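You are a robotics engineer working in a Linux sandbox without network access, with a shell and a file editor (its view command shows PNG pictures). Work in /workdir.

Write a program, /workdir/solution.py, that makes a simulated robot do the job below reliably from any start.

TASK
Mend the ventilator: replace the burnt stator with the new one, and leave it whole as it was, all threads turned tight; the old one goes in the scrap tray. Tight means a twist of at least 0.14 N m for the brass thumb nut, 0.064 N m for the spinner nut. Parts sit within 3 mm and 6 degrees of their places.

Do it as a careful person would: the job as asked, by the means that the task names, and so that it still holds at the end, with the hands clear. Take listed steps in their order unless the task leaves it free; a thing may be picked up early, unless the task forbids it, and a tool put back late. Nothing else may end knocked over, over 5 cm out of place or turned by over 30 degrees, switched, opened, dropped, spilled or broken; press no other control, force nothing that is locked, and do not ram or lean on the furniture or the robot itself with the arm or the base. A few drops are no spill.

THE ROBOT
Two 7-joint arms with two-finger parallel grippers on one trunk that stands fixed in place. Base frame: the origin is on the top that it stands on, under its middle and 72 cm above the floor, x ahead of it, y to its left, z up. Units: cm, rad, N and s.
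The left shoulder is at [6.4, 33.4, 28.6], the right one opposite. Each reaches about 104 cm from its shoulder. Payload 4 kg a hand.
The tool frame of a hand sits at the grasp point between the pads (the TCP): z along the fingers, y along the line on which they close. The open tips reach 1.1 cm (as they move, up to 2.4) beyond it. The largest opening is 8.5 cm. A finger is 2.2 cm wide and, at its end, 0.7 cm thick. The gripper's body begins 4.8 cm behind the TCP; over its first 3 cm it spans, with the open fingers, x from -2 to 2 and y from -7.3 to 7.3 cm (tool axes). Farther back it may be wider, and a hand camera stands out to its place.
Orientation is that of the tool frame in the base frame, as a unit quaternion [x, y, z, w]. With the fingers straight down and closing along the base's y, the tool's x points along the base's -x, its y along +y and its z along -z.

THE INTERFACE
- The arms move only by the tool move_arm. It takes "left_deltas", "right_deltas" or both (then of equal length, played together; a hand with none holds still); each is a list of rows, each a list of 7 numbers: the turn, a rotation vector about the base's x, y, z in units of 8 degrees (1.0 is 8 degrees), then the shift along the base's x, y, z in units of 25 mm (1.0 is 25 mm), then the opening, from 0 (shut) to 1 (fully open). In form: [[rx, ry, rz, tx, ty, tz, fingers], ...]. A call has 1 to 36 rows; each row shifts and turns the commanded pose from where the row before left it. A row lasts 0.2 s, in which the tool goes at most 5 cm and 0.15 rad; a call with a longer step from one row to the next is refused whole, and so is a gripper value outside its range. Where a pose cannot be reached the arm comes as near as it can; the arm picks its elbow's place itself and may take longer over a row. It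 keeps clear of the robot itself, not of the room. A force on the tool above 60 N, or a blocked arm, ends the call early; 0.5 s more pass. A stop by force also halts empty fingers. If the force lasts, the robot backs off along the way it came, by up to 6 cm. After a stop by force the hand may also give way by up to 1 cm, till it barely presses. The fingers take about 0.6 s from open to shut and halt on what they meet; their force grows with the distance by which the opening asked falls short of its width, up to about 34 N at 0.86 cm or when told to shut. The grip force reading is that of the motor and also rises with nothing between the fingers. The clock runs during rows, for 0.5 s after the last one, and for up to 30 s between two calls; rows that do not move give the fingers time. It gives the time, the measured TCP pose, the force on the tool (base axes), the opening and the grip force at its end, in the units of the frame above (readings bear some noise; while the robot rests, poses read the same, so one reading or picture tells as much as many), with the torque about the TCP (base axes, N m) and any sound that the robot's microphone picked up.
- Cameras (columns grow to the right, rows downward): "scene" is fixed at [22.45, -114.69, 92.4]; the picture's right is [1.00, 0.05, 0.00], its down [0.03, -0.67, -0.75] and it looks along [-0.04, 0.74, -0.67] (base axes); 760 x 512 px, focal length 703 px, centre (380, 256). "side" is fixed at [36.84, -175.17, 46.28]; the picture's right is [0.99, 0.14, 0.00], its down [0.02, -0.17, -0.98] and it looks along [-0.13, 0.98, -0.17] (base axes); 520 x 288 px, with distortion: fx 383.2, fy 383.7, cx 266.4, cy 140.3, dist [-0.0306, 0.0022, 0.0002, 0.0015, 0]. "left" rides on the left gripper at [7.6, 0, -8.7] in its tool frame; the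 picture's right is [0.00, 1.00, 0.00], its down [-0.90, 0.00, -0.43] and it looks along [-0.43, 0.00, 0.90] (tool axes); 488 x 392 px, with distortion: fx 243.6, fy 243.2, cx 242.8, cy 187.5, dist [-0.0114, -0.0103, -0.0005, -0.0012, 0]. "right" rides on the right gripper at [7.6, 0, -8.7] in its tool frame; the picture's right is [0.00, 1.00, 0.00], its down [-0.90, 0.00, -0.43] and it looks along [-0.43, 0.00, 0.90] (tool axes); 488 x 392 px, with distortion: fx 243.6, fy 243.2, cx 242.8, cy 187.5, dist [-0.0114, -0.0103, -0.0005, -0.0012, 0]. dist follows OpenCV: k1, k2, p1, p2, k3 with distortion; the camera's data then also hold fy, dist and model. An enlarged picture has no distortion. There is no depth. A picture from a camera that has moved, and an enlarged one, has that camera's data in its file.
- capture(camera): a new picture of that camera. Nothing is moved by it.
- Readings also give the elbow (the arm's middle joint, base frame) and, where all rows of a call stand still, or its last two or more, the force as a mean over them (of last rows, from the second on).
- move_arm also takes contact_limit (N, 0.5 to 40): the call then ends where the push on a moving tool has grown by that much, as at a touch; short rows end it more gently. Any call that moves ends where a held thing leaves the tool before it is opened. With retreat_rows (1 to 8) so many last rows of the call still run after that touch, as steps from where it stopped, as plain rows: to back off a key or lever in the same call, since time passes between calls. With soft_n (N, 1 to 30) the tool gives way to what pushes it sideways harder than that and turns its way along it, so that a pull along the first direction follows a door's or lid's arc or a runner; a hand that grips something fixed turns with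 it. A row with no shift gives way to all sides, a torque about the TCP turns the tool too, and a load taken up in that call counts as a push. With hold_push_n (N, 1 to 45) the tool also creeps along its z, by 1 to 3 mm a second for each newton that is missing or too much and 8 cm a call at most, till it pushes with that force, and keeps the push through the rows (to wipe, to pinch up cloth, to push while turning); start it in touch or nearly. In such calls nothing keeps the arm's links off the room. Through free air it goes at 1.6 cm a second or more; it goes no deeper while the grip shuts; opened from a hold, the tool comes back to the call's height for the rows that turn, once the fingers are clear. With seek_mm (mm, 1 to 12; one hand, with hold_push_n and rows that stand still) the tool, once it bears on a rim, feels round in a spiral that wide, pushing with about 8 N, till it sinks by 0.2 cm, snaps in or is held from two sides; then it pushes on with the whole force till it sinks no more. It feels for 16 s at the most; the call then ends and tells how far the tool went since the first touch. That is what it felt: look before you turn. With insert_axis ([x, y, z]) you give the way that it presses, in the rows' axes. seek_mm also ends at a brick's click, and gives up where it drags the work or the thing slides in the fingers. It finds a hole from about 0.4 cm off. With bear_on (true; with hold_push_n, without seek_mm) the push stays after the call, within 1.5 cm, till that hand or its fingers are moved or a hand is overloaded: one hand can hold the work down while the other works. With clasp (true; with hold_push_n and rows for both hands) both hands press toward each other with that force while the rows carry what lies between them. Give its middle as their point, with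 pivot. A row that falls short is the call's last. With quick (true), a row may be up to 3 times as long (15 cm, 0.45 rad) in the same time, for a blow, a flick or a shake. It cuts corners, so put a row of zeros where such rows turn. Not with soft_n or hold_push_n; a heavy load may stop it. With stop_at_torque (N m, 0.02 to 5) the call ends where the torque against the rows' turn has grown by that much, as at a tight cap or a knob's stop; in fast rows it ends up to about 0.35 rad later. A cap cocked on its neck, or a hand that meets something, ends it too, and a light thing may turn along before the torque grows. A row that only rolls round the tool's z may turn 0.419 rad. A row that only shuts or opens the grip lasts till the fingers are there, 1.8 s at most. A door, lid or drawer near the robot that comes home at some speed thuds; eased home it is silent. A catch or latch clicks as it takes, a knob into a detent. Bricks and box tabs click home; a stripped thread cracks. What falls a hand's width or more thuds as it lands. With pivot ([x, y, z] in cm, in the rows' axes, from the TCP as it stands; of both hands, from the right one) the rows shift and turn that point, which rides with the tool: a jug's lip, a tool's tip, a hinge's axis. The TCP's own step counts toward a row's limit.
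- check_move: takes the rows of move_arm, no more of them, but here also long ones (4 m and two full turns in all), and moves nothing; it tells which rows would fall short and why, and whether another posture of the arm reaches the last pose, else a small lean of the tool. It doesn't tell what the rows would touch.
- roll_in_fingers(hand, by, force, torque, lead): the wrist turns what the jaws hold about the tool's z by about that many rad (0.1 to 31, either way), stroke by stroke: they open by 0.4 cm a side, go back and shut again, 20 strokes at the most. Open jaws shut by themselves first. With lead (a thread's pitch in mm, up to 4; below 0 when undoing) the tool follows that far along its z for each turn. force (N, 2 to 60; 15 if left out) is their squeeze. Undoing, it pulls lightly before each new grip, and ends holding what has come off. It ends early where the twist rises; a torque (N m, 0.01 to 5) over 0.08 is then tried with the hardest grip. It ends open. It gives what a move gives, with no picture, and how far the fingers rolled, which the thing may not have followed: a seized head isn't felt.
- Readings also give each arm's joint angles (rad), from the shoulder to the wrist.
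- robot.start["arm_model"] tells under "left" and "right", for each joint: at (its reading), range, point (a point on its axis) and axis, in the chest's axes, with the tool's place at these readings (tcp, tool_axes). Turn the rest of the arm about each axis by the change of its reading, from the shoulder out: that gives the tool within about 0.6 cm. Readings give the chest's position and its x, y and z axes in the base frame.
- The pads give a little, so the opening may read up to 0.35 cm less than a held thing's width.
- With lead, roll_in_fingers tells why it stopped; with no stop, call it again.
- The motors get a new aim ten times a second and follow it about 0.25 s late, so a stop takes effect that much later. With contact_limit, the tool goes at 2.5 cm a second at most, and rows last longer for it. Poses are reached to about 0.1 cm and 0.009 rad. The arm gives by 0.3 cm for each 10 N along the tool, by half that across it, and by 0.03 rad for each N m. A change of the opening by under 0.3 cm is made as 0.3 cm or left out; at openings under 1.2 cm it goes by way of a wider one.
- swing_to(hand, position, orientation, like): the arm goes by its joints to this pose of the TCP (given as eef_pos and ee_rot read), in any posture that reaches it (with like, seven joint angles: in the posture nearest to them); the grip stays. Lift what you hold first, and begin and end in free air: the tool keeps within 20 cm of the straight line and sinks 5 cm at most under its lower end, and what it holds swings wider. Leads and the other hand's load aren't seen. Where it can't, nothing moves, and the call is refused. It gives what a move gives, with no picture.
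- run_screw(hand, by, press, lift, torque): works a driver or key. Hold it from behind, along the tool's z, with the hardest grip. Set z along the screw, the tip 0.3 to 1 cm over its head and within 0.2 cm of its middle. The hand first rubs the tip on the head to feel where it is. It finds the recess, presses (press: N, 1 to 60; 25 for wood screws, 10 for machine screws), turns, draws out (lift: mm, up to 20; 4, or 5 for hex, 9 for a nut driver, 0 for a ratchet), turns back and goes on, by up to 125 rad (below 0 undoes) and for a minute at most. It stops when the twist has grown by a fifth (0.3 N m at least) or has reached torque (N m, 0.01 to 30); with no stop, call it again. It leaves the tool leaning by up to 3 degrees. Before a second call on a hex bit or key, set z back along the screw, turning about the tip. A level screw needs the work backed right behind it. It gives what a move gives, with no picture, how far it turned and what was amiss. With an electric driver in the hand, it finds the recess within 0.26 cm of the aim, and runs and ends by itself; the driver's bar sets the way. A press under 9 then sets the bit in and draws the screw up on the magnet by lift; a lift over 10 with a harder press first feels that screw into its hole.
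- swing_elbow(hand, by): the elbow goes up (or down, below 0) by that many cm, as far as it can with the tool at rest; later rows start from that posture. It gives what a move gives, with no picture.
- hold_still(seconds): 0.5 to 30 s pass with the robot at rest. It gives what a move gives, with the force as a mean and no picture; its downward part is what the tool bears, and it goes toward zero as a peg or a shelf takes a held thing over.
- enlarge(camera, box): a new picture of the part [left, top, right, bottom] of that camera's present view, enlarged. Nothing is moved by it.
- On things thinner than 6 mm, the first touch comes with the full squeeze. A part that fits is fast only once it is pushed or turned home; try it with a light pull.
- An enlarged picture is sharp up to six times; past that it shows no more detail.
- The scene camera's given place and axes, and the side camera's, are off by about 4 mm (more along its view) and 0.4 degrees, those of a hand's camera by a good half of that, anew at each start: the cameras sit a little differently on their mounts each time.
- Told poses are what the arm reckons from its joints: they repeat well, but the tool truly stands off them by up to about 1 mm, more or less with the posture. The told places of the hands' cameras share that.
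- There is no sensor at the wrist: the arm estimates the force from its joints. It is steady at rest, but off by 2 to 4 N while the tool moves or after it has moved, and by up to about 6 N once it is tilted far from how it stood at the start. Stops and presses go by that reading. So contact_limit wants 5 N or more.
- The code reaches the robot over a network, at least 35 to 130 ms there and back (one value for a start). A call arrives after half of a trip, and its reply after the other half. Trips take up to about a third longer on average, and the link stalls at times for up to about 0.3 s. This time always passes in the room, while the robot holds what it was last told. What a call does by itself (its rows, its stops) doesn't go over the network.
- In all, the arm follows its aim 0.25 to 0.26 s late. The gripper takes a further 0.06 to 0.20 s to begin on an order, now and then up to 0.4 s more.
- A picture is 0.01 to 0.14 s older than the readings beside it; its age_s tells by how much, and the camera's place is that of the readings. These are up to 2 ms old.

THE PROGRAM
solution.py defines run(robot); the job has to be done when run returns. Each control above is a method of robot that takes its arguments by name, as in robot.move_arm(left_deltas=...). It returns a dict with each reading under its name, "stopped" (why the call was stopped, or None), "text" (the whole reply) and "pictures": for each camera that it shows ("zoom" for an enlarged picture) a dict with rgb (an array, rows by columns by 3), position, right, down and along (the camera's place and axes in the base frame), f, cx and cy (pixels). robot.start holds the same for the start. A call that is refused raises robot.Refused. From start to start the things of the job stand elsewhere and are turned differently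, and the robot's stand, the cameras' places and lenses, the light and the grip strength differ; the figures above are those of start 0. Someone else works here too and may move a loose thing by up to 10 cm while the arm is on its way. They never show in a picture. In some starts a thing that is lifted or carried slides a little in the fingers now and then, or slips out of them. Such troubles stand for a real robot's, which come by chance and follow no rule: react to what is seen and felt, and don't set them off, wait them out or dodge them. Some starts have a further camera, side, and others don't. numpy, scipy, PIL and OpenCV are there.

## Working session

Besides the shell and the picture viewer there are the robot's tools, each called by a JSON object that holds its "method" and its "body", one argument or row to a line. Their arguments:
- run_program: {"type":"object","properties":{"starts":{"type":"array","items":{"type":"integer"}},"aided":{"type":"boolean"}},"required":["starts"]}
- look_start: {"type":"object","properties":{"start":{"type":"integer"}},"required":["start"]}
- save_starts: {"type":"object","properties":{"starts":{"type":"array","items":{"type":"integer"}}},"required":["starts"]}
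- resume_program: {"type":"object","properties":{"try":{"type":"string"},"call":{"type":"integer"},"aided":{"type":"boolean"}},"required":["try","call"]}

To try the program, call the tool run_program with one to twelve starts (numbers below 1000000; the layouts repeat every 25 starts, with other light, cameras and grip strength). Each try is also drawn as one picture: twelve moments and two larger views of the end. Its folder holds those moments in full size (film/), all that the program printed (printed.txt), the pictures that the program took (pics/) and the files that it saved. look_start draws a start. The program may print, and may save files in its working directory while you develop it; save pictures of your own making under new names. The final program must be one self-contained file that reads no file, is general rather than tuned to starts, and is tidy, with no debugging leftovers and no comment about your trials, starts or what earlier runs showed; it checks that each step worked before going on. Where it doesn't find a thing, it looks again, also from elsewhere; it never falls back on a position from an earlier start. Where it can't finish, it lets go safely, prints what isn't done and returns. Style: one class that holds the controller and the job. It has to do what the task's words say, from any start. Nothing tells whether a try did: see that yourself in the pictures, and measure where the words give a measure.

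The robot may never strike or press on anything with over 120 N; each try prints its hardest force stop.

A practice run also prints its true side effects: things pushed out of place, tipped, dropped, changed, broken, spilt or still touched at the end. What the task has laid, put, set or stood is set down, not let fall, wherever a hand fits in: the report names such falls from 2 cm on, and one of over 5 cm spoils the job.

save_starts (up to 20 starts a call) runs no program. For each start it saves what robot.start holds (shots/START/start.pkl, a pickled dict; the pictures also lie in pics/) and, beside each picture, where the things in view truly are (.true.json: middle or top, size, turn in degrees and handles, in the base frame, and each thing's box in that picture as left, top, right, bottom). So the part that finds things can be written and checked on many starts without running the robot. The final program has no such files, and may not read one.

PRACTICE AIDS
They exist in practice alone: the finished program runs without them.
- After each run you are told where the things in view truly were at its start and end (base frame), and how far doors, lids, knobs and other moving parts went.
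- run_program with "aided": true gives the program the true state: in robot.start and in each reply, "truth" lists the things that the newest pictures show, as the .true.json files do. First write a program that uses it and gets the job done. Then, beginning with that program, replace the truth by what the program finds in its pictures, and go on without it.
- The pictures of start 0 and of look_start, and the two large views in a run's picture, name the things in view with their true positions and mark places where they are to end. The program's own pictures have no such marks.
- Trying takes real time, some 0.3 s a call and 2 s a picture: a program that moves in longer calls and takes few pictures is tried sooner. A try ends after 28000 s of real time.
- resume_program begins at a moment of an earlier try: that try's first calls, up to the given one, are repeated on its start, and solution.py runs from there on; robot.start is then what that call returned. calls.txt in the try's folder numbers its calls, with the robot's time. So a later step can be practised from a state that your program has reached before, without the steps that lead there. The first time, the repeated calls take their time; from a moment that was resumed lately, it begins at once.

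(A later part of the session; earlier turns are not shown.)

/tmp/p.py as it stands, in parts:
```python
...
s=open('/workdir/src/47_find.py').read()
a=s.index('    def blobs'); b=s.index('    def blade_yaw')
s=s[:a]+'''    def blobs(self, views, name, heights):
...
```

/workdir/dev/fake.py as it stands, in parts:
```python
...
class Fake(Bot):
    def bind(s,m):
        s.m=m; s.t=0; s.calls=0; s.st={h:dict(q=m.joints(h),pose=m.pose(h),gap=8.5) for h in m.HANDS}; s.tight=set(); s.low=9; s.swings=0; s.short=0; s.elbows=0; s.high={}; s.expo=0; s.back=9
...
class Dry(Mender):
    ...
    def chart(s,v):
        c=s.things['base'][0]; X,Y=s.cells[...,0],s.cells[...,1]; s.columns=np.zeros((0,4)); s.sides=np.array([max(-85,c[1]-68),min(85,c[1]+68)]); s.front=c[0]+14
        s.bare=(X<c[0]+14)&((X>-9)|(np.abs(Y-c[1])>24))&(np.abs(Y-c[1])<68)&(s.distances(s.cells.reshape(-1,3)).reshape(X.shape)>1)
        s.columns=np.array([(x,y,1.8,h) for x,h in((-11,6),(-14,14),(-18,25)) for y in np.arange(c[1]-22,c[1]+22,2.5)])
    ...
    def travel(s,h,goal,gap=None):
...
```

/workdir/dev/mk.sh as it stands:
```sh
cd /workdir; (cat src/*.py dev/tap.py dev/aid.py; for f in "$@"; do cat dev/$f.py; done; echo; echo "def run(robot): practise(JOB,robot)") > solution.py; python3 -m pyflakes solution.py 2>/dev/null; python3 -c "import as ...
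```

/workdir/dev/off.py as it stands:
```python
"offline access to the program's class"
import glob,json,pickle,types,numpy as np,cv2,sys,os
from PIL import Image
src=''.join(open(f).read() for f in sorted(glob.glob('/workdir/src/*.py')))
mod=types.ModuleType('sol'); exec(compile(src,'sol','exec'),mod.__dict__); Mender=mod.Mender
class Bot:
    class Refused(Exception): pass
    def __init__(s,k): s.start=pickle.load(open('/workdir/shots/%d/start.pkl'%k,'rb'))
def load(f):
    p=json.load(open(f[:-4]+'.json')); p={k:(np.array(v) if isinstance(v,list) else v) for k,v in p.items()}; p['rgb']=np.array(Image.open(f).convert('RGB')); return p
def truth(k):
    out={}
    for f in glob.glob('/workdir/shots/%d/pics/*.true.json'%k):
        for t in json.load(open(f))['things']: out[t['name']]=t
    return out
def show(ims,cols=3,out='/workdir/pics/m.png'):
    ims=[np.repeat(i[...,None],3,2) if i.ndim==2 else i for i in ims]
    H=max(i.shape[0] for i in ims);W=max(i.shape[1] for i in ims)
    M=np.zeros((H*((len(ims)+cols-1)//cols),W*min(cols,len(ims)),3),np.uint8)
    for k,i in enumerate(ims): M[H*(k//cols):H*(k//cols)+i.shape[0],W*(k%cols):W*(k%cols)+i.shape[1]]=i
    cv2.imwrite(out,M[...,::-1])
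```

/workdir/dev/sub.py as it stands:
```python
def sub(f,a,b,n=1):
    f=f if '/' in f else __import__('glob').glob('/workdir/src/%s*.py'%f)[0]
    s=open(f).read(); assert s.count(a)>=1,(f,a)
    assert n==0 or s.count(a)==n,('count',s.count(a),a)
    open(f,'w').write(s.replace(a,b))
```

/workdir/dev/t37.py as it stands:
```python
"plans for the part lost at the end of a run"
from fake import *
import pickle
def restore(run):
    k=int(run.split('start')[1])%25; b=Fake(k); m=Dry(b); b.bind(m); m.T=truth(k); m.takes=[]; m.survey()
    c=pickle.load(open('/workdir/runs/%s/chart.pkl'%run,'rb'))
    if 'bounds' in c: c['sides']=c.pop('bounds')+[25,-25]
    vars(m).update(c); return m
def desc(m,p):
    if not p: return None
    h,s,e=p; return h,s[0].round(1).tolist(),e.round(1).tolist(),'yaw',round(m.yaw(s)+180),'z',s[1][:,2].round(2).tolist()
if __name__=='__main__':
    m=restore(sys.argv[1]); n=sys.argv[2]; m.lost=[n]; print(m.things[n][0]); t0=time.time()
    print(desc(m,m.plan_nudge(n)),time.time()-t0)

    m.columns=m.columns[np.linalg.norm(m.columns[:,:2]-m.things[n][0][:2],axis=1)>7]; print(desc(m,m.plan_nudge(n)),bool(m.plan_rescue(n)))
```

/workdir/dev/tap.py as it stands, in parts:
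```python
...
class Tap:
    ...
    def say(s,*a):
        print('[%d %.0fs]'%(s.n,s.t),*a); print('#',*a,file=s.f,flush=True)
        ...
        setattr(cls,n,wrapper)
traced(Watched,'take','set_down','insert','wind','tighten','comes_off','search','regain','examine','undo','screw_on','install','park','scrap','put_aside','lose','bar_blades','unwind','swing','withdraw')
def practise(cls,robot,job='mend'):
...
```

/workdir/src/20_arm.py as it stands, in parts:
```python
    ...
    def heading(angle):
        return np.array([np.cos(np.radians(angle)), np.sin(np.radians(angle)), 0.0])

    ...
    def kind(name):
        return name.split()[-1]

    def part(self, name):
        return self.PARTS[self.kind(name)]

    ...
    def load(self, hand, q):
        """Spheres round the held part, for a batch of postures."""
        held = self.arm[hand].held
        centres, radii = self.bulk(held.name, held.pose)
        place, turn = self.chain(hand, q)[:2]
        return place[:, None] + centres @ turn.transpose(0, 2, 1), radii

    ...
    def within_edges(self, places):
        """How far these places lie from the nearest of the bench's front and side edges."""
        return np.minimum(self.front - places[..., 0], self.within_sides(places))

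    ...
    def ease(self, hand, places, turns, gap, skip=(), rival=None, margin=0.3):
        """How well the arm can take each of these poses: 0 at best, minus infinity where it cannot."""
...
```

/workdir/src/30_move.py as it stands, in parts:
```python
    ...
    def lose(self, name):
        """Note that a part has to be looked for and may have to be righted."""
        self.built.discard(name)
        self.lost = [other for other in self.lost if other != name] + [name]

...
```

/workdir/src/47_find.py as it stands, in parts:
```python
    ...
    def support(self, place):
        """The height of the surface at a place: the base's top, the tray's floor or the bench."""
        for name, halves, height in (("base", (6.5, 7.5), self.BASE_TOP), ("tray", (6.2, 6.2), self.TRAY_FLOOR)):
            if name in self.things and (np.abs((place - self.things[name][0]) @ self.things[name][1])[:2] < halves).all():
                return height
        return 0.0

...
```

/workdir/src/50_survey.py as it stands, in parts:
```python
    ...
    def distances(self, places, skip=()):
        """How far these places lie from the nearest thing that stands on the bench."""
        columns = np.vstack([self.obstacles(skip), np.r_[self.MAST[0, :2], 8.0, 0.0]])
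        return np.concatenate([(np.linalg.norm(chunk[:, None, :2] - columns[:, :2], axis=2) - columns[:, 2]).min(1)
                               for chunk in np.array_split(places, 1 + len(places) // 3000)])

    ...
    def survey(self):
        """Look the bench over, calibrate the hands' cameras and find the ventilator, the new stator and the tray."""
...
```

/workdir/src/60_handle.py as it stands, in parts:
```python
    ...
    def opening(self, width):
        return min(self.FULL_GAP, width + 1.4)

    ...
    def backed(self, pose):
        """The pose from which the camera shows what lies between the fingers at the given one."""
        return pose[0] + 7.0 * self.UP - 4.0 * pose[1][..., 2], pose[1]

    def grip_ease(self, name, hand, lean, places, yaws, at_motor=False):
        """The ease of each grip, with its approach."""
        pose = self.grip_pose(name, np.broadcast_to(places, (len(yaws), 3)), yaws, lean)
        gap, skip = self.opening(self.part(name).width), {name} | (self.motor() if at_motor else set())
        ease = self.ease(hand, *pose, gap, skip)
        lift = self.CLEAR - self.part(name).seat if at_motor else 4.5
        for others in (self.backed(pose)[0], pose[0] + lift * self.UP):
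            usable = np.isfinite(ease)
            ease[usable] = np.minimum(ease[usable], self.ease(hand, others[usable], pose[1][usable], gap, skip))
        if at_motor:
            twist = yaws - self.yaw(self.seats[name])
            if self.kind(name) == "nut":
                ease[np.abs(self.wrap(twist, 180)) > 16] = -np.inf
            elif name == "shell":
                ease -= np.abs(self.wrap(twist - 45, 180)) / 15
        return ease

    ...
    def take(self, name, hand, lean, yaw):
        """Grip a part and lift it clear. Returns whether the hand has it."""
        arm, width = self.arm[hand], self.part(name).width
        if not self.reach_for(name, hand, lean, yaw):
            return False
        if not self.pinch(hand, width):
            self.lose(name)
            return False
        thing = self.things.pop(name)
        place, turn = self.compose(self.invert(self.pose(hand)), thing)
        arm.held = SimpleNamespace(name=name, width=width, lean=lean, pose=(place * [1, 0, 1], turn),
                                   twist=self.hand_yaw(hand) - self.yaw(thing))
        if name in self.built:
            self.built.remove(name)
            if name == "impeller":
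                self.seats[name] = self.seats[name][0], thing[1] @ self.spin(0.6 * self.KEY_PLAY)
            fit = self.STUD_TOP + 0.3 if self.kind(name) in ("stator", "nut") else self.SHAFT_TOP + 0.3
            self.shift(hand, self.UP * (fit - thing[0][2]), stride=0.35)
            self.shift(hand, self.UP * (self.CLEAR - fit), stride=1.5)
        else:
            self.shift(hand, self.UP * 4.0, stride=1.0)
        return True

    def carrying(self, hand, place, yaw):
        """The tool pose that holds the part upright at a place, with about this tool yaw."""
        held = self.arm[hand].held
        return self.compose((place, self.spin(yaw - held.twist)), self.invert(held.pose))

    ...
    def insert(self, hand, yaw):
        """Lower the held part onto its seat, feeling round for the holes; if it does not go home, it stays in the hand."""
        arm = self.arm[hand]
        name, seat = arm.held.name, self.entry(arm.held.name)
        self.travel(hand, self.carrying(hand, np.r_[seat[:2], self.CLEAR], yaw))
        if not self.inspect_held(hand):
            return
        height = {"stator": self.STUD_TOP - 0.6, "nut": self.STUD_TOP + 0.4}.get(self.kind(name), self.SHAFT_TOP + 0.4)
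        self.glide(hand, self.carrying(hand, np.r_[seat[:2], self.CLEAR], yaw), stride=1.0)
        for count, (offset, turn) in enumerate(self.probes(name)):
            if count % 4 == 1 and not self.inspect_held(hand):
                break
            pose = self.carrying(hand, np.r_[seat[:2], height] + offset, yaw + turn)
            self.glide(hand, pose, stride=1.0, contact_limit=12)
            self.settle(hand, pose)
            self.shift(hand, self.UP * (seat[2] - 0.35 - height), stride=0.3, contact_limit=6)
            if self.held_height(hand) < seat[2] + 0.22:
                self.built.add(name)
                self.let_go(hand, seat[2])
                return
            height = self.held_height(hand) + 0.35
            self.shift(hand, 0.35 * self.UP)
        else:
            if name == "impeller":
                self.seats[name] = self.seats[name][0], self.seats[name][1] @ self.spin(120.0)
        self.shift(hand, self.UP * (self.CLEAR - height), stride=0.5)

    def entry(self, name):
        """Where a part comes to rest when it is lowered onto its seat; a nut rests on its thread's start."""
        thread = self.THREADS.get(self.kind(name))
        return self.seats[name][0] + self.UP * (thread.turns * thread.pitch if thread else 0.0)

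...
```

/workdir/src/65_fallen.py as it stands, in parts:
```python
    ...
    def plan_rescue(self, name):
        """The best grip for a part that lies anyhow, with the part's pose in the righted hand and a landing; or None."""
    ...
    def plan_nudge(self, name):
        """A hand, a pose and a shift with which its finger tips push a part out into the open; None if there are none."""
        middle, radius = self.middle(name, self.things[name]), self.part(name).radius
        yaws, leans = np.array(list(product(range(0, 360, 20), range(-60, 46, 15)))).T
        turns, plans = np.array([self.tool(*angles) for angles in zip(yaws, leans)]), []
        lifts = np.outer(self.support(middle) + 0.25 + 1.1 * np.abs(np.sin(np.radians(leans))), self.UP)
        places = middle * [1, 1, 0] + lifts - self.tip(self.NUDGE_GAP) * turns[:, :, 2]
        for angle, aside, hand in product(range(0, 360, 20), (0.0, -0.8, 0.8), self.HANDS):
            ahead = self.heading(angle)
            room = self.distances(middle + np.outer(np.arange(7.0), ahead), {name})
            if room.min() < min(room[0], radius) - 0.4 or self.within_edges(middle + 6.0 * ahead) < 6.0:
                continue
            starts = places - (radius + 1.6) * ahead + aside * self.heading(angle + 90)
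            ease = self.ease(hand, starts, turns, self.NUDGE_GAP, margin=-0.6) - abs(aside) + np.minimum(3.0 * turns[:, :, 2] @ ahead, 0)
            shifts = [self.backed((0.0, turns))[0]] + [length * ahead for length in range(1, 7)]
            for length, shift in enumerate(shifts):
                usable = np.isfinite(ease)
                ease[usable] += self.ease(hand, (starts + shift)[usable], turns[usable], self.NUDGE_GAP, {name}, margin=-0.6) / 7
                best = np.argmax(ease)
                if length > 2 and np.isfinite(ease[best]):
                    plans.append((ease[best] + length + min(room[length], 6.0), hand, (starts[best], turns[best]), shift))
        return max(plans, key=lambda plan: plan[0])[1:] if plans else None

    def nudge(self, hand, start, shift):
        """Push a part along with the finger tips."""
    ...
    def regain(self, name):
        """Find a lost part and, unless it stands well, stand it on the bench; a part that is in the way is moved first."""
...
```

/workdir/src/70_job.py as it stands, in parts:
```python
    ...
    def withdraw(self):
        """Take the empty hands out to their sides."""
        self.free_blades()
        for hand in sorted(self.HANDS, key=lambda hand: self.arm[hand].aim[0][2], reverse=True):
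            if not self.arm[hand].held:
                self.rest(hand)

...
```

```bash
cd /workdir/dev && python3 - <<'EOF'
from sub import sub
sub('65','''        for angle, aside, hand in product(range(0, 360, 20), (0.0, -0.8, 0.8), self.HANDS):
''','''        for angle, aside, hand in product(range(0, 360, 20), (0.0, -0.8, 0.8), self.HANDS):
''')
sub('65','''            shifts = [self.backed((0.0, turns))[0]] + [length * ahead for length in range(1, 7)]
            for length, shift in enumerate(shifts):
                usable = np.isfinite(ease)
                ease[usable] += self.ease(hand, (starts + shift)[usable], turns[usable], self.NUDGE_GAP, {name}, margin=-0.6) / 7
                best = np.argmax(ease)
                if length > 2 and np.isfinite(ease[best]):
                    plans.append((ease[best] + length + min(room[length], 6.0), hand, (starts[best], turns[best]), shift))
''','''            shifts = [self.backed((0.0, turns))[0]] + [length * ahead for length in range(1, 7)]
            for length, shift in enumerate(shifts):
                usable = np.isfinite(ease)
                ease[usable] += self.ease(hand, (starts + shift)[usable], turns[usable], self.NUDGE_GAP, {name}, margin=-0.6) / 7
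                best = np.argmax(ease)
                if length in (4, 6) and np.isfinite(ease[best]):
                    grips = np.isfinite(self.ease(hand, places + shift - ahead / 2, turns, self.opening(2 * radius), {name})).sum()
                    plans.append((ease[best] + 2.0 * np.sqrt(grips), hand, (starts[best], turns[best]), shift))
''')
EOF
python3 t37.py 035_start1103 "second nut"; python3 t37.py 027_start66 collar
```

```text
  calib views left 7;  calib views right 11;[ 0.21039871 29.53777673  1.31167972]
('right', [-2.2, 31.8, 2.9], [3.0, -5.2, 0.0], 'yaw', 240, 'z', [0.13, 0.22, -0.97]) 3.043449878692627
('right', [-1.4, 32.4, 2.9], [1.0, -5.9, 0.0], 'yaw', 240, 'z', [0.13, 0.22, -0.97]) False
  calib views right 7;  calib views left 11;[-3.83408841 -5.03925303  0.        ]
('left', [-6.1, -4.5, 2.9], [4.6, -3.9, 0.0], 'yaw', 260, 'z', [0.09, 0.49, -0.87]) 7.550621271133423
('left', [-6.1, -4.5, 2.9], [4.6, -3.9, 0.0], 'yaw', 260, 'z', [0.09, 0.49, -0.87]) False
```

```bash
cd /workdir/dev && cat > t39.py <<'EOF'
"coverage of small parts lying against things"
from t37 import *
k=int(sys.argv[1]); b=Fake(k); m=Dry(b); b.bind(m); m.T=truth(k); m.takes=[]; m.survey(); rng=np.random.default_rng(k)
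for n in ('spinner','impeller'): m.things.pop(n); m.built.discard(n)
fan=m.things['base'][0]; tray=m.things['tray'][0]; print(k,fan,m.things['new stator'][0])
def sq(c,hx,hy):
    return [c+np.array(p) for p in ((hx,0,0),(-hx,0,0),(-hx,4,0),(-hx,-4,0),(0,hy,0),(0,-hy,0),(-4,hy,0),(-4,-hy,0))]
foot=min((a.points[0]*[1,1,0] for a in m.arm.values()),key=lambda p:np.linalg.norm(p-fan))
groups=dict(foot=[foot+5.8*m.heading(a) for a in range(0,360,30)],mast=[6.3*m.heading(a) for a in range(-150,151,30)],base=sq(fan,7.65,8.65),tray=sq(tray,8.2,8.2),intray=sq(tray,5.2,5.2)[:6])
for g,ps in groups.items():
    out=[]
    for p in ps:
        name=['collar','first nut'][rng.integers(2)]
        keep=dict(m.things); built=set(m.built); m.built.discard(name); m.lost=[name]
        if name!='collar': m.things.pop('collar'); m.built.discard('collar')
        R=Rotation.from_euler('ZY',(rng.uniform(0,360),90),degrees=True).as_matrix(); p=p+[0,0,1.08+m.support(p)]; tag='(%d,%d)'%tuple(p[:2])
        if m.distances(p[None],{name,'base','rotor','tray'})[0]<-2.5 or np.linalg.norm(p-m.things['new stator'][0])<5.5: m.things=keep; m.built=built; continue
        for it in range(3):
            m.things[name]=p-R[:,2]*m.part(name).height/2,R
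            if m.plan_rescue(name): tag+='ok'; break
            if np.linalg.norm(p-m.things['new stator'][0])<11.9 and 'S' not in tag: tag+='S'; m.things['new stator']=(np.array([20,-60*np.sign(fan[1]),0.]),np.eye(3)); continue
            pl=m.plan_nudge(name)
            if not pl: tag+='FAIL'; break
            tag+='n'; p=p+pl[2]*(1-0.5/np.linalg.norm(pl[2]))
        out.append(tag); m.things=keep; m.built=built
    print(' ',g,' '.join(out),flush=True)
EOF
python3 - <<'EOF'
import sys; sys.path.insert(0,'.')
from off import *
print({k:truth(k)['burnt stator']['centre'][:2] for k in range(25)})
EOF
(timeout 550 python3 t39.py 3 > /tmp/c3.txt 2>&1 &  timeout 550 python3 t39.py 0 > /tmp/c0.txt 2>&1; wait); cat /tmp/c3.txt /tmp/c0.txt
```

```text
{0: [19.2, -25.0], 1: [14.2, -10.0], 2: [19.2, -15.0], 3: [19.2, 25.0], 4: [14.2, -10.0], 5: [19.2, -25.0], 6: [19.2, 25.0], 7: [14.2, -10.0], 8: [14.2, -10.0], 9: [9.2, -15.0], 10: [19.2, -15.0], 11: [19.2, -15.0], 12: [19.2, -25.0], 13: [19.2, -15.0], 14: [19.2, -25.0], 15: [19.2, -15.0], 16: [14.2, -10.0], 17: [19.2, -25.0], 18: [19.2, -25.0], 19: [19.2, 25.0], 20: [19.2, -25.0], 21: [19.2, -15.0], 22: [19.2, -25.0], 23: [14.2, -10.0], 24: [19.2, 25.0]}
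  calib views left 7;  calib views right 11;3 [19.2 25.   0. ] [ 1.8 12.5  0. ]
  foot (11,32)ok (11,35)ok (8,38)ok (6,38)ok (3,38)nok (0,35)nok (0,32)nok (0,30)nok (3,27)nok (5,27)ok (8,27)FAIL (11,30)FAIL
  mast (-5,-3)nok (-3,-5)ok (0,-6)ok (3,-5)ok (5,-3)ok (6,0)nok (5,3)Snok (3,5)Sok (0,6)Sok (-3,5)Snok (-5,3)SFAIL
  base (26,25)FAIL (11,25)ok (11,29)FAIL (11,21)nok (19,33)ok (19,16)ok (15,33)ok (15,16)ok
  tray (28,54)ok (12,54)ok (12,58)ok (12,50)nok (20,62)ok (20,45)ok (16,62)ok (16,45)ok
  intray (25,54)ok (15,54)ok (15,58)nok (15,50)nnok (20,59)ok (20,48)ok
  calib views right 7;  calib views left 11;0 [ 19.2 -25.    0. ] [  6.7 -45.2   0. ]
  foot (11,-32)ok (11,-30)FAIL (8,-27)FAIL (5,-27)ok (3,-27)ok (0,-30)nok (0,-32)nok (0,-35)Snok (3,-38)Sok (5,-38)Sok (8,-38)Sok (11,-35)ok
  mast (-5,-3)FAIL (-3,-5)nok (0,-6)ok (3,-5)ok (5,-3)ok (6,0)ok (5,3)nok (3,5)ok (0,6)nok (-3,5)nok (-5,3)nok
  base (26,-25)ok (11,-25)nok (11,-21)ok (11,-29)FAIL (19,-16)ok (19,-33)nok (15,-16)ok (15,-33)ok
  tray (28,4)FAIL (12,4)nok (12,8)ok (12,0)nok (20,12)ok (20,-4)nok (16,12)ok (16,-4)ok
  intray (25,4)ok (15,4)ok (15,8)nok (15,0)nok (20,9)ok (20,-1)ok
```

```bash
cd /workdir/dev && python3 - <<'EOF'
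from sub import sub
sub('65','product(range(0, 360, 20), (0.0, -0.8, 0.8), self.HANDS)','product(range(0, 360, 15), (0.0, -0.8, 0.8), self.HANDS)')
sub('65','''            room = self.distances(middle + np.outer(np.arange(7.0), ahead), {name})
            if room.min() < min(room[0], radius) - 0.4 or self.within_edges(middle + 6.0 * ahead) < 6.0:
''','''            path = middle + np.outer(np.arange(7.0), ahead)
            room, inside = self.distances(path, {name}), self.within_edges(path)
            if room.min() < min(room[0], radius) - 0.4 or inside.min() < min(inside[0], 6.0) - 0.4:
''')
sub('60','''    def grip_ease(self''','''    def headroom(self, name):
        """The height at which a part is clear of the shaft or stud that it goes on."""
        return self.STUD_TOP + 1.8 if self.kind(name) == "nut" else self.CLEAR

    def grip_ease(self''')
sub('60','lift = self.CLEAR - self.part(name).seat','lift = self.headroom(name) - self.part(name).seat')
sub('60','self.UP * (self.CLEAR - fit)','self.UP * (self.headroom(name) - fit)')
sub('60','''        name, seat = arm.held.name, self.entry(arm.held.name)
        self.travel(hand, self.carrying(hand, np.r_[seat[:2], self.CLEAR], yaw))
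''','''        name, seat = arm.held.name, self.entry(arm.held.name)
        over = np.r_[seat[:2], self.headroom(name)]
        self.travel(hand, self.carrying(hand, over, yaw))
''')
sub('60','self.carrying(hand, np.r_[seat[:2], self.CLEAR], yaw), stride=1.0)','self.carrying(hand, over, yaw), stride=1.0)')
sub('60','self.UP * (self.CLEAR - height)','self.UP * (over[2] - height)')
sub('./tap.py',"'swing','withdraw')","'swing','withdraw','nudge','make_room')")
EOF
grep -n CLEAR ../src/*.py; cat allfake.sh; python3 lint.py; cd ..; timeout 570 sh dev/allfake.sh
```

```text
../src/10_head.py:57:    BASE_TOP, STUD_TOP, SHAFT_TOP, CLEAR, TRAY_FLOOR = 2.3, 8.8, 13.8, 15.2, 0.4
../src/60_handle.py:22:        return self.STUD_TOP + 1.8 if self.kind(name) == "nut" else self.CLEAR
../src/65_fallen.py:104:            rise = max(rise, min(self.CLEAR - middle[2] + self.depth(name, self.tilt(pose)), 13.0))
cd /workdir; A=${1:-0}; (OMP_NUM_THREADS=1 python3 dev/fake.py $(seq $A $((A+12))) > /tmp/a.txt 2>&1 & OMP_NUM_THREADS=1 python3 dev/fake.py $(seq $((A+13)) $((A+24))) > /tmp/b.txt 2>&1; wait); cat /tmp/a.txt /tmp/b.txt | sed 's/  calib views [a-z]* [0-9]*;//g; s/swings.*expo/expo/; s/ 8\([a-zA-Z]\)/ \1/g; s/, 2.2\]/]/' | cut -c1-330
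undefined set()
unused set()
longest 137 lines 1910
0 [19.2, -25.0] [6.7, -45.2] -> ok t 1114 calls 645 expo 221 {} cpu 28 takes 16 imper:l-18 impl-18(25,-44)e8 shel0(1,-19)e32 buror:r-60 newor:r-60 imper:l-18
1 [14.2, -10.0] [5.0, -21.4] -> ok t 1158 calls 685 expo 261 {} cpu 22 takes 16 impr0(16,-59)e12 shel0(19,-31)e9 buror:r-60 newor:r-47
2 [19.2, -15.0] [17.6, -30.2] -> ok t 1139 calls 662 expo 242 {} cpu 20 takes 16 impr0(21,-56)e12 shel0(0,-16)e33 buror:r-60 newor:r-60
3 [19.2, 25.0] [1.8, 12.5] -> ok t 1230 calls 691 expo 335 {'spinn': 22} cpu 32 takes 21 impr0(24,5)e9 stroke(-45,6,84) sher0(25,-13)e8 buror:l-60 ROOMcol newor:r newor:l-60 stroke(-45,6,84)
4 [14.2, -10.0] [-2.8, -12.8] -> ok t 1181 calls 688 expo 253 {} cpu 24 takes 17 spil0(21,6)e7 impr0(16,-59)e12 shel0(19,-29)e9 buror:r-60 newor:l-60
5 [19.2, -25.0] [18.1, -44.1] -> ok t 1152 calls 655 expo 307 {} cpu 27 takes 16 imper:l-18 impl-18(22,24)e11 shel0(1,-19)e32 buror:r-60 newor:r-60 imper:l-18
6 [19.2, 25.0] [17.4, 8.5] -> ok t 1137 calls 632 expo 263 {} cpu 24 takes 19 impr0(1,18)e32 colr0(27,14)e6 stroke(-45,6,84) sher0(21,-10)e12 buror:l-60 newor:l-60 stroke(-45,6,84)
7 [14.2, -10.0] [2.8, -21.0] -> ok t 1149 calls 682 expo 244 {} cpu 26 takes 16 impr0(16,-59)e12 shel0(21,-31)e7 buror:r-60 newor:l-47
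8 [14.2, -10.0] [18.9, -30.2] -> ok t 1195 calls 685 expo 300 {'new s': 17} cpu 26 takes 17 spil0(21,6)e7 impr0(16,-59)e12 shel0(0,-14)e28 buror:r-60 newor:r-60
9 [9.2, -15.0] [-6.2, -40.8] -> ok t 1188 calls 690 expo 379 {'impel': 17} cpu 31 takes 17 spil0(18,0)e5 imper:r-18 impr-18(-10,21)e32 shel0(19,-31)e4 buror:r-60 newor:r-60 imper:r-18
10 [19.2, -15.0] [10.3, -43.9] -> ok t 1131 calls 663 expo 273 {} cpu 22 takes 16 impr0(21,-62)e12 shel0(0,-16)e33 buror:r-60 newor:r-60
11 [19.2, -15.0] [19.1, -34.1] -> ok t 1143 calls 664 expo 298 {'new s': 17} cpu 28 takes 16 impr0(22,-55)e11 shel0(0,-16)e33 buror:r-60 newor:r-60
12 [19.2, -25.0] [21.3, -54.1] -> ok t 1139 calls 652 expo 299 {} cpu 32 takes 16 imper:l-18 impl-18(22,24)e11 shel0(4,-19)e29 buror:r-60 newor:r-60 imper:l-18
13 [19.2, -15.0] [16.9, -41.5] -> ok t 1139 calls 678 expo 276 {'impel': 18} cpu 24 takes 16 impr0(-7,20)e33 shel0(0,-16)e33 buror:r-60 newor:r-60
14 [19.2, -25.0] [12.4, -45.9] -> ok t 1147 calls 653 expo 300 {} cpu 30 takes 16 imper:l-18 impl-18(22,24)e11 shel0(1,-19)e32 buror:r-60 newor:r-60 imper:l-18
15 [19.2, -15.0] [18.3, -35.2] -> ok t 1152 calls 666 expo 309 {'new s': 17} cpu 26 takes 16 impr0(21,-56)e12 shel0(0,-16)e33 buror:r-60 newor:r-60
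16 [14.2, -10.0] [22.6, -39.3] -> ok t 1189 calls 683 expo 279 {} cpu 28 takes 16 impr0(16,-59)e12 shel0(0,-14)e28 buror:r-60 newor:r-60
17 [19.2, -25.0] [23.2, -63.0] -> ok t 1125 calls 644 expo 270 {} cpu 28 takes 16 imper:l-18 impl-18(21,-44)e12 shel0(1,-19)e32 buror:r-60 newor:r-60 imper:l-18
18 [19.2, -25.0] [25.1, -40.3] -> ok t 1123 calls 649 expo 256 {} cpu 27 takes 16 imper:l-18 impl-18(22,24)e11 shel0(0,-19)e33 buror:r-60 newor:r-60 imper:l-18
19 [19.2, 25.0] [0.5, 16.2] -> ok t 1200 calls 662 expo 260 {} cpu 22 takes 19 impr0(22,6)e11 stroke(-45,6,84) sher0(25,-11)e8 buror:l-60 newor:r newor:l-47 stroke(-45,6,84)
20 [19.2, -25.0] [22.1, -51.2] -> ok t 1144 calls 658 expo 294 {} cpu 29 takes 16 imper:l-18 impl-18(22,24)e11 shel0(4,-19)e29 buror:r-60 newor:r-60 imper:l-18
21 [19.2, -15.0] [26.6, -29.2] -> ok t 1137 calls 665 expo 241 {} cpu 25 takes 16 impr0(22,-55)e11 shel0(0,-16)e33 buror:r-60 newor:r-60
22 [19.2, -25.0] [19.5, -46.5] -> ok t 1144 calls 654 expo 321 {'new s': 17} cpu 29 takes 16 imper:l-18 impl-18(22,24)e11 shel0(1,-19)e32 buror:r-60 newor:r-60 imper:l-18
23 [14.2, -10.0] [21.7, -28.2] -> ok t 1150 calls 677 expo 252 {} cpu 29 takes 17 spil0(21,6)e7 impr0(16,-59)e12 shel0(0,-14)e28 buror:r-60 newor:r-60
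24 [19.2, 25.0] [4.3, 10.7] -> ok t 1210 calls 676 expo 383 {'new s': 20} cpu 37 takes 20 impr0(24,3)e9 stroke(-45,6,84) sher0(-1,23)e35 buror:l-60 newor:r newr0(27,-14)e6 newor:r-60 stroke(-45,6,84)
```

```bash
cd /workdir/dev && python3 - <<'EOF'
import pickle,glob,numpy as np
for f in sorted(glob.glob('/workdir/runs/035*/chart.pkl')):
    c=pickle.load(open(f,'rb')); co=c['columns']; co=co[co[:,0]>-10]
    print(f[14:28],len(c['columns']),[(round(x),round(y),round(h)) for x,y,r,h in co])
EOF
```

```text
035_start1101/ 135 []
035_start1102/ 152 []
035_start1103/ 153 [(-2, -35, 8), (-2, 35, 7)]
035_start1104/ 131 []
035_start1105/ 161 [(-8, -50, 10), (-8, -48, 12), (-8, -45, 12), (-8, -42, 10), (-8, -40, 10), (-8, -38, 9), (-8, -35, 8), (-8, -32, 6), (-5, -50, 6), (-2, 35, 8)]
035_start1106/ 154 [(-8, 18, 12), (-8, 20, 10), (-8, 22, 8), (-8, 25, 6), (-2, -35, 8)]
035_start1108/ 152 [(-8, -32, 6)]
035_start1109/ 134 [(-2, 35, 8)]
035_start1110/ 152 []
035_start1113/ 153 [(-8, -22, 7), (-8, -20, 6)]
035_start1119/ 137 [(-2, -35, 8), (-2, 35, 8)]
035_start1124/ 153 [(-8, 18, 8), (-8, 20, 8), (-2, -35, 8), (-2, 35, 8)]
```

```bash
cd /workdir/dev && cat > e6.py <<'EOF'
class Nudging(Checked):
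    def mend(s):
        s.survey(); name='new stator'; plan=s.plan_nudge(name); s.robot.say('plan',plan and plan[0])
        if plan:
            s.nudge(*plan); s.lose(name); s.regain(name)
        fan=s.things['base'][0]; foot=min((a.points[0]*[1,1,0] for a in s.arm.values()),key=lambda p:np.linalg.norm(p-fan)); sg=np.sign(foot[1])
        for p in [foot+5.8*s.heading(a*sg) for a in (120,180,210,240)]+[6.3*s.heading(a) for a in (0,-130,120,30)]:
            name='other nut'; s.things[name]=(p,np.eye(3)); t0=time.process_time(); plan=s.plan_nudge(name); s.robot.say('AT',p.round(1),bool(plan),'cpu',round(time.process_time()-t0))
            with suppress(s.Blocked):
                if plan: s.nudge(*plan)
            del s.things[name]
        s.withdraw()
JOB=Nudging
EOF
sh mk.sh e6
```

```text
(no output)
```

{"method": "run_program", "body": {
  "starts": [1128,1125],
  "aided": true
}}

```text
start 1128: the program ran to its end; ended at 621 s after 328 calls; force stops 0; side effects: none; picture: runs/036_start1128/film.png
truly, at the start (base frame, cm): rear motor shell middle [19.2, 25.0, 5.0], turned 90.0 degrees; new stator middle [1.8, 12.5, 2.2], turned 166.0 degrees; cage rotor middle [19.2, 25.0, 7.6], turned 90.0 degrees; front motor shell middle [19.2, 25.0, 7.0], turned 90.0 degrees; fan impeller middle [19.6, 25.5, 12.1], turned 90.0 degrees; dust collar middle [19.2, 25.0, 9.5], turned 90.0 degrees; brass thumb nut middle [22.2, 22.0, 8.3], turned 90.0 degrees; brass thumb nut middle [16.3, 27.9, 8.3], turned 90.0 degrees; spinner nut middle [19.2, 25.0, 15.0], turned 90.0 degrees; burnt stator middle [19.2, 25.0, 4.3], turned 90.0 degrees; scrap tray top [20.7, 54.0, 0.4], turned -90.0 degrees; scrap tray middle [20.7, 54.0, 1.3],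 turned 90.0 degrees
truly, at the end (base frame, cm): rear motor shell middle [19.2, 25.0, 5.0], turned 90.0 degrees; new stator middle [0.3, 13.3, 2.2], turned 163.0 degrees; cage rotor middle [19.2, 25.0, 7.6], turned 90.0 degrees; front motor shell middle [19.2, 25.0, 7.0], turned 90.0 degrees; fan impeller middle [19.6, 25.5, 12.1], turned 90.0 degrees; dust collar middle [19.2, 25.0, 9.5], turned 90.0 degrees; brass thumb nut middle [22.2, 22.0, 8.3], turned 90.0 degrees; brass thumb nut middle [16.3, 27.9, 8.3], turned 90.0 degrees; spinner nut middle [19.2, 25.0, 15.0], turned 90.0 degrees; burnt stator middle [19.2, 25.0, 4.3], turned 90.0 degrees; scrap tray top [20.7, 54.0, 0.4], turned -90.0 degrees; scrap tray middle [20.7, 54.0, 1.3], turned 90.0 degrees
ht': ([-0.25, 0.1, 0.08, 0.01, 0.03, -0.03], [0.16, 0.55])} columns 141
[146 194s]     burnt stator [19.24, 24.92, 2.15] -0.1 ([19.2, 25.0, 2.2], 0.0)
[146 194s]     impeller [19.24, 24.92, 10.4] -0.1 ([19.18, 25.0, 10.4], 0.0)
[146 194s]     new stator [2.42, 13.02, 0.0] -14.8 ([1.8, 12.5, 0.0], 76.0)
[146 194s]     tray [20.45, 54.29, 0.0] -0.2 ([20.7, 54.0, 0.0], 0.0)
[146 194s] plan right
[146 194s] nudge right ([9.68, 9.18, 2.77], [[0.66, -0.34, -0.66], [-0.24, -0.94, 0.24], [-0.71, 0.0, -0.71]]) [-3.46, 2.0, 0.0]
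[158 249s] lose new stator
[159 249s] LOST new stator ['new stato [0.3, 13.3, 2.2] y163 t0']
[159 249s] regain new stator
[159 249s] search new stator
[179 272s]    guesses new stator [[0.3, 13.2, 3.2]] recs to 24
[179 272s] examine new stator [0.33, 13.19, 3.2]
[207 306s]       free fit 4 views [0.36, 13.2, 2.15] tilt 0 toward 0 a 0.66 cpu 6
[207 306s]    examined new stator True ([0.36, 13.2, 2.15], 0, 0.66) stands TRUE ['new stato [0.3, 13.3, 2.2] y163 t0'] rec 32
[207 306s] AT [ 3.1 38.   0. ] True cpu 8
[207 306s] nudge left ([0.0, 39.46, 2.43], [[0.09, -0.98, 0.15], [-0.49, -0.17, -0.85], [0.87, 0.0, -0.5]]) [5.2, 3.0, 0.0]
[216 336s] swing right
[231 367s] AT [ 0.2 33.   0. ] False cpu 5
[231 367s] AT [ 1.  30.1  0. ] True cpu 7
[231 367s] nudge right ([1.22, 25.57, 2.77], [[-0.12, 0.98, -0.12], [0.7, 0.17, 0.7], [0.71, 0.0, -0.71]]) [-1.04, 3.86, 0.0]
[239 394s] swing left
[255 423s] AT [ 3.1 28.   0. ] True cpu 6
[255 423s] nudge right ([0.85, 28.7, 2.93], [[-0.15, -0.98, 0.09], [-0.85, 0.17, 0.49], [-0.5, 0.0, -0.87]]) [2.0, -3.46, 0.0]
[263 448s] AT [6.3 0.  0. ] True cpu 21
[263 448s] nudge left ([7.38, 2.74, 2.77], [[0.71, 0.0, -0.71], [0.0, -1.0, 0.0], [-0.71, 0.0, -0.71]]) [3.0, -5.2, 0.0]
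[275 491s] unwind left
[275 491s]     unwind -> False
[275 491s]    BLOCKED left [10.2, 2.7, 12.6] 0
[275 491s] AT [-4.  -4.8  0. ] True cpu 13
[275 491s] nudge left ([-6.31, -4.1, 2.93], [[-0.15, -0.98, 0.09], [-0.85, 0.17, 0.49], [-0.5, 0.0, -0.87]]) [3.0, -5.2, 0.0]
[291 533s] AT [-3.1  5.5  0. ] True cpu 11
[291 533s] nudge right ([-0.64, 7.55, 2.91], [[0.17, 0.98, -0.04], [0.95, -0.17, -0.25], [-0.26, 0.0, -0.97]]) [-3.86, -1.04, 0.0]
[300 556s] swing left
[311 572s]    close_in failed
[311 572s] AT [5.5 3.1 0. ] True cpu 19
[311 572s] nudge right ([4.13, 6.26, 2.93], [[-0.43, -0.87, -0.25], [-0.75, 0.5, -0.43], [0.5, 0.0, -0.87]]) [5.2, -3.0, 0.0]
[317 601s]    close_in failed
[317 601s] withdraw
[327 617s] swing right
[328 621s] DONE

start 1125: the program ran to its end; ended at 612 s after 328 calls; force stops 0; side effects: none; picture: runs/036_start1125/film.png
truly, at the start (base frame, cm): rear motor shell middle [19.2, -25.0, 5.0], turned 90.0 degrees; new stator middle [6.7, -45.2, 2.2], turned 171.0 degrees; front motor shell middle [19.2, -25.0, 7.0], turned 90.0 degrees; fan impeller middle [19.6, -24.5, 12.1], turned 90.0 degrees; dust collar middle [19.2, -25.0, 9.5], turned 90.0 degrees; brass thumb nut middle [22.1, -27.9, 8.3], turned 90.0 degrees; brass thumb nut middle [16.3, -22.1, 8.3], turned 90.0 degrees; spinner nut middle [19.2, -25.0, 15.0], turned 90.0 degrees; burnt stator middle [19.2, -25.0, 4.3], turned 90.0 degrees; scrap tray top [20.7, 4.0, 0.4], turned -90.0 degrees
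truly, at the end (base frame, cm): rear motor shell middle [19.2, -25.0, 5.0], turned 90.0 degrees; new stator middle [4.5, -45.4, 2.2], turned 176.0 degrees; front motor shell middle [19.2, -25.0, 7.0], turned 90.0 degrees; fan impeller middle [19.6, -24.5, 12.1], turned 90.0 degrees; dust collar middle [19.2, -25.0, 9.5], turned 90.0 degrees; brass thumb nut middle [22.1, -27.9, 8.3], turned 90.0 degrees; brass thumb nut middle [16.3, -22.1, 8.3], turned 90.0 degrees; spinner nut middle [19.2, -25.0, 15.0], turned 90.0 degrees; burnt stator middle [19.2, -25.0, 4.3], turned 90.0 degrees; scrap tray top [20.7, 4.0, 0.4], turned -90.0 degrees
c 5
[41 55s] swing left
[67 84s] swing right
[101 134s] swing left
[137 192s] survey left front 33.0 sides [-84.5  43. ] {'left': ([-0.09, -0.16, -0.37, -0.13, -0.08, -0.15], [0.12, 0.46]), 'right': ([0.08, 0.04, 0.16, 0.3, 0.03, -0.3], [0.12, 0.47])} columns 145
[137 192s]     burnt stator [19.2, -24.98, 2.15] -0.0 ([19.2, -25.0, 2.2], 0.0)
[137 192s]     impeller [19.2, -24.98, 10.4] -0.8 ([19.18, -25.0, 10.4], 0.0)
[137 192s]     new stator [6.63, -44.83, 0.0] -9.2 ([6.7, -45.2, 0.0], 81.0)
[137 192s]     tray [20.83, 4.21, 0.0] -0.7 ([20.7, 4.0, 0.0], 0.0)
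[137 192s] plan right
[137 192s] nudge right ([14.91, -43.88, 2.43], [[-0.47, 0.34, -0.81], [0.17, 0.94, 0.3], [0.87, 0.0, -0.5]]) [-3.86, -1.04, 0.0]
[146 232s] swing left
[158 255s] lose new stator
[159 255s] LOST new stator ['new stato [4.5, -45.4, 2.2] y176 t0']
[159 255s] regain new stator
[159 255s] search new stator
[183 278s]    guesses new stator [[4.4, -45.0, 3.2]] recs to 23
[183 278s] examine new stator [4.42, -45.0, 3.2]
[209 300s]       free fit 4 views [4.54, -45.35, 2.04] tilt 1 toward -40 a 0.57 cpu 28
[209 300s]    examined new stator True ([4.54, -45.36, 2.15], 0, 0.57) stands TRUE ['new stato [4.5, -45.4, 2.2] y176 t0'] rec 31
[209 300s] AT [  3.1 -38.    0. ] False cpu 3
[209 300s] AT [  0.2 -33.    0. ] False cpu 5
[209 300s] AT [  1.  -30.1   0. ] True cpu 6
[209 300s] nudge left ([1.2, -25.57, 2.77], [[-0.12, -0.98, -0.12], [-0.7, 0.17, -0.7], [0.71, 0.0, -0.71]]) [-1.04, -3.86, 0.0]
[211 333s] swing right
[224 356s] AT [  3.1 -28.    0. ] True cpu 7
[224 356s] nudge left ([0.83, -28.7, 2.93], [[-0.15, 0.98, 0.09], [0.85, 0.17, -0.49], [-0.5, 0.0, -0.87]]) [2.0, 3.46, 0.0]
[232 382s] AT [6.3 0.  0. ] True cpu 21
[232 382s] nudge right ([7.73, -2.61, 2.43], [[-0.5, 0.0, -0.87], [0.0, 1.0, 0.0], [0.87, 0.0, -0.5]]) [1.55, 5.8, 0.0]
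[244 424s] swing left
[255 446s]    close_in failed
[255 446s] AT [-4.  -4.8  0. ] True cpu 11
[255 446s] nudge left ([-1.5, -7.93, 2.93], [[0.43, -0.87, -0.25], [-0.75, -0.5, 0.43], [-0.5, 0.0, -0.87]]) [-3.46, 2.0, 0.0]
[263 470s] swing right
[280 498s] AT [-3.1  5.5  0. ] True cpu 13
[280 498s] nudge right ([-5.84, 5.32, 2.93], [[-0.15, 0.98, 0.09], [0.85, 0.17, -0.49], [-0.5, 0.0, -0.87]]) [4.24, 4.24, 0.0]
[288 523s] swing left
[306 557s] AT [5.5 3.1 0. ] True cpu 19
[306 557s] nudge right ([8.67, 0.75, 2.77], [[0.71, 0.0, -0.71], [0.0, -1.0, 0.0], [-0.71, 0.0, -0.71]]) [-1.55, 5.8, 0.0]
[321 600s] withdraw
[327 609s] swing right
[328 612s] DONE
```

```bash
cd /workdir && grep -h "short" runs/036_start1128/log.txt runs/036_start1125/log.txt | cut -c1-520 | tail -12; sed -n '/^# nudge right (\[-0.64/,/^# withdraw/p' runs/036_start1128/log.txt | cut -c1-260
```

```text
310 570.1 check_move {'right_deltas': 2} ["right hand would fall short: row 2 (row 2: the arm would meet the robot's body; short by 4.1 cm and 0.0 rad; another posture of the arm reaches the last pose)"]
316 600.2 check_move {'right_deltas': 2} ["right hand would fall short: row 2 (row 2: the arm would meet the robot's body; short by 3.2 cm and 0.0 rad; another posture of the arm reaches the last pose)"]
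# nudge right ([-0.64, 7.55, 2.91], [[0.17, 0.98, -0.04], [0.95, -0.17, -0.25], [-0.26, 0.0, -0.97]]) [-3.86, -1.04, 0.0]
292 544.9 swing_elbow {'hand': 'left', 'by': 25.0} p[-6.69, -6.12, 13.42] yaw260 F[-1.8, -1.5, -2.9] T[0.35, -0.35, -0.17] gap0.48 gf0 q[1.73, 0.82, -0.2, 1.35, 0.06, 1.5, -0.19] ['left hand out of reach, approached as far as the arm can: row 1']
293 544.9 check_move {'left_deltas': 9} 
294 547.6 move_arm {'left_deltas': 9} p[27.57, -2.2, 20.14] yaw-54 F[-1.0, -0.9, -0.6] T[-0.05, -0.32, -0.1] gap0.48 gf0 q[1.04, 0.6, 0.07, 1.44, -0.06, 1.45, -0.03] 
295 547.6 check_move {'left_deltas': 9} 
296 550.1 move_arm {'left_deltas': 9} p[45.84, 26.45, 26.66] yaw-7 F[-1.5, -1.2, -1.6] T[0.17, -0.23, 0.05] gap0.48 gf0 q[0.42, 0.39, 0.39, 1.54, -0.14, 1.4, 0.11] 
297 551.0 swing_elbow {'hand': 'left', 'by': 25.0} p[45.85, 26.43, 26.69] yaw-7 F[-0.9, -1.9, -0.7] T[0.16, -0.09, 0.06] gap0.48 gf0 q[0.42, 0.39, 0.39, 1.53, -0.13, 1.41, 0.11] ['left hand out of reach, approached as far as the arm can: row 1']
298 551.0 check_move {'left_deltas': 8} 
299 554.1 move_arm {'left_deltas': 8} p[38.05, 54.85, 31.95] yaw34 F[-1.1, -3.1, -1.5] T[0.37, -0.18, 0.02] gap0.48 gf0 q[-0.07, 0.22, 0.67, 1.62, -0.14, 1.36, 0.17] 
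300 556.3 move_arm {'left_deltas': 1} p[38.02, 54.89, 32.02] yaw34 F[-0.8, -2.9, -1.1] T[0.23, -0.07, -0.02] gap8.52 gf0 q[-0.07, 0.21, 0.67, 1.61, -0.14, 1.36, 0.17] 
# swing left
301 558.8 swing_to {'hand': 'left', 'position': [38.0, 55.0, 32.0]} p[37.95, 54.99, 31.97] yaw34 F[-1.8, -0.9, -0.7] T[0.07, -0.45, -0.09] gap8.52 gf0 q[-0.58, 0.2, 0.04, 1.6, -0.01, 1.35, 0.02] 
302 558.8 check_move {'right_deltas': 9} 
303 562.2 move_arm {'right_deltas': 9} p[46.27, -25.63, 26.07] yaw6 F[1.2, -0.3, -0.7] T[0.2, -0.1, 0.01] gap0.48 gf0 q[0.09, 0.35, -0.12, 1.6, 0.04, 1.28, -0.11] 
304 562.2 check_move {'right_deltas': 8} 
305 565.4 move_arm {'right_deltas': 8} p[30.35, 0.54, 19.97] yaw43 F[0.4, 1.9, 0.9] T[-0.05, -0.06, 0.01] gap0.48 gf0 q[0.68, 0.51, -0.37, 1.6, 0.14, 1.23, -0.32] 
306 566.9 swing_elbow {'hand': 'right', 'by': 25.0} p[30.34, 0.55, 19.96] yaw43 F[1.0, 1.4, 0.4] T[-0.07, 0.03, 0.0] gap0.48 gf0 q[0.87, 0.48, -0.07, 1.61, 0.0, 1.22, -0.18] ['right hand out of reach, approached as far as the arm can: row 1']
307 566.9 check_move {'right_deltas': 8} 
308 569.2 move_arm {'right_deltas': 8} p[-0.2, 7.76, 13.79] yaw80 F[0.5, -0.5, -0.7] T[0.32, -0.01, 0.01] gap0.48 gf0 q[1.48, 0.63, -0.29, 1.62, 0.09, 1.16, -0.39] 
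309 570.1 swing_elbow {'hand': 'right', 'by': 25.0} p[-0.11, 7.77, 13.8] yaw80 F[0.9, -0.2, -0.6] T[0.24, 0.05, 0.01] gap0.48 gf0 q[1.48, 0.63, -0.29, 1.62, 0.09, 1.15, -0.39] ['right hand out of reach, approached as far as the arm can: row 1']
310 570.1 check_move {'right_deltas': 2} ["right hand would fall short: row 2 (row 2: the arm would meet the robot's body; short by 4.1 cm and 0.0 rad; another posture of the arm reaches the last pose)"]
311 571.8 move_arm {'right_deltas': 1} p[-0.11, 7.77, 13.8] yaw80 F[0.8, -0.2, -0.7] T[0.24, 0.05, 0.01] gap0.48 gf0 q[1.48, 0.63, -0.29, 1.62, 0.09, 1.15, -0.39] 
#    close_in failed
# AT [5.5 3.1 0. ] True cpu 19
# nudge right ([4.13, 6.26, 2.93], [[-0.43, -0.87, -0.25], [-0.75, 0.5, -0.43], [0.5, 0.0, -0.87]]) [5.2, -3.0, 0.0]
312 591.5 swing_elbow {'hand': 'right', 'by': 25.0} p[-0.11, 7.77, 13.8] yaw80 F[1.0, -0.2, -1.0] T[0.23, 0.09, -0.01] gap0.48 gf0 q[1.48, 0.63, -0.29, 1.62, 0.09, 1.15, -0.39] ['right hand out of reach, approached as far as the arm can: row 1']
313 591.5 check_move {'right_deltas': 14} 
314 597.7 move_arm {'right_deltas': 27} p[5.4, 7.17, 13.42] yaw240 F[0.2, 3.3, 0.4] T[-0.34, -0.33, 0.18] gap0.48 gf0 q[0.92, 1.05, -1.09, 1.43, 0.5, 1.52, 2.17] 
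315 600.2 swing_elbow {'hand': 'right', 'by': 25.0} p[5.46, 7.24, 13.39] yaw240 F[2.2, 0.4, -0.5] T[0.06, -0.06, -0.12] gap0.48 gf0 q[1.29, 0.78, -0.26, 1.45, -0.05, 1.4, 2.69] ['right hand out of reach, approached as far as the arm can: row 1']
316 600.2 check_move {'right_deltas': 2} ["right hand would fall short: row 2 (row 2: the arm would meet the robot's body; short by 3.2 cm and 0.0 rad; another posture of the arm reaches the last pose)"]
317 601.1 move_arm {'right_deltas': 1} p[5.46, 7.24, 13.38] yaw240 F[2.2, 0.4, -0.5] T[0.06, -0.06, -0.1] gap0.48 gf0 q[1.29, 0.78, -0.26, 1.45, -0.05, 1.4, 2.69] 
#    close_in failed
# withdraw
```

```bash
cd /workdir/dev && sh mk.sh && tail -3 ../solution.py
```

```text
JOB=Checked

def run(robot): practise(JOB,robot)
```

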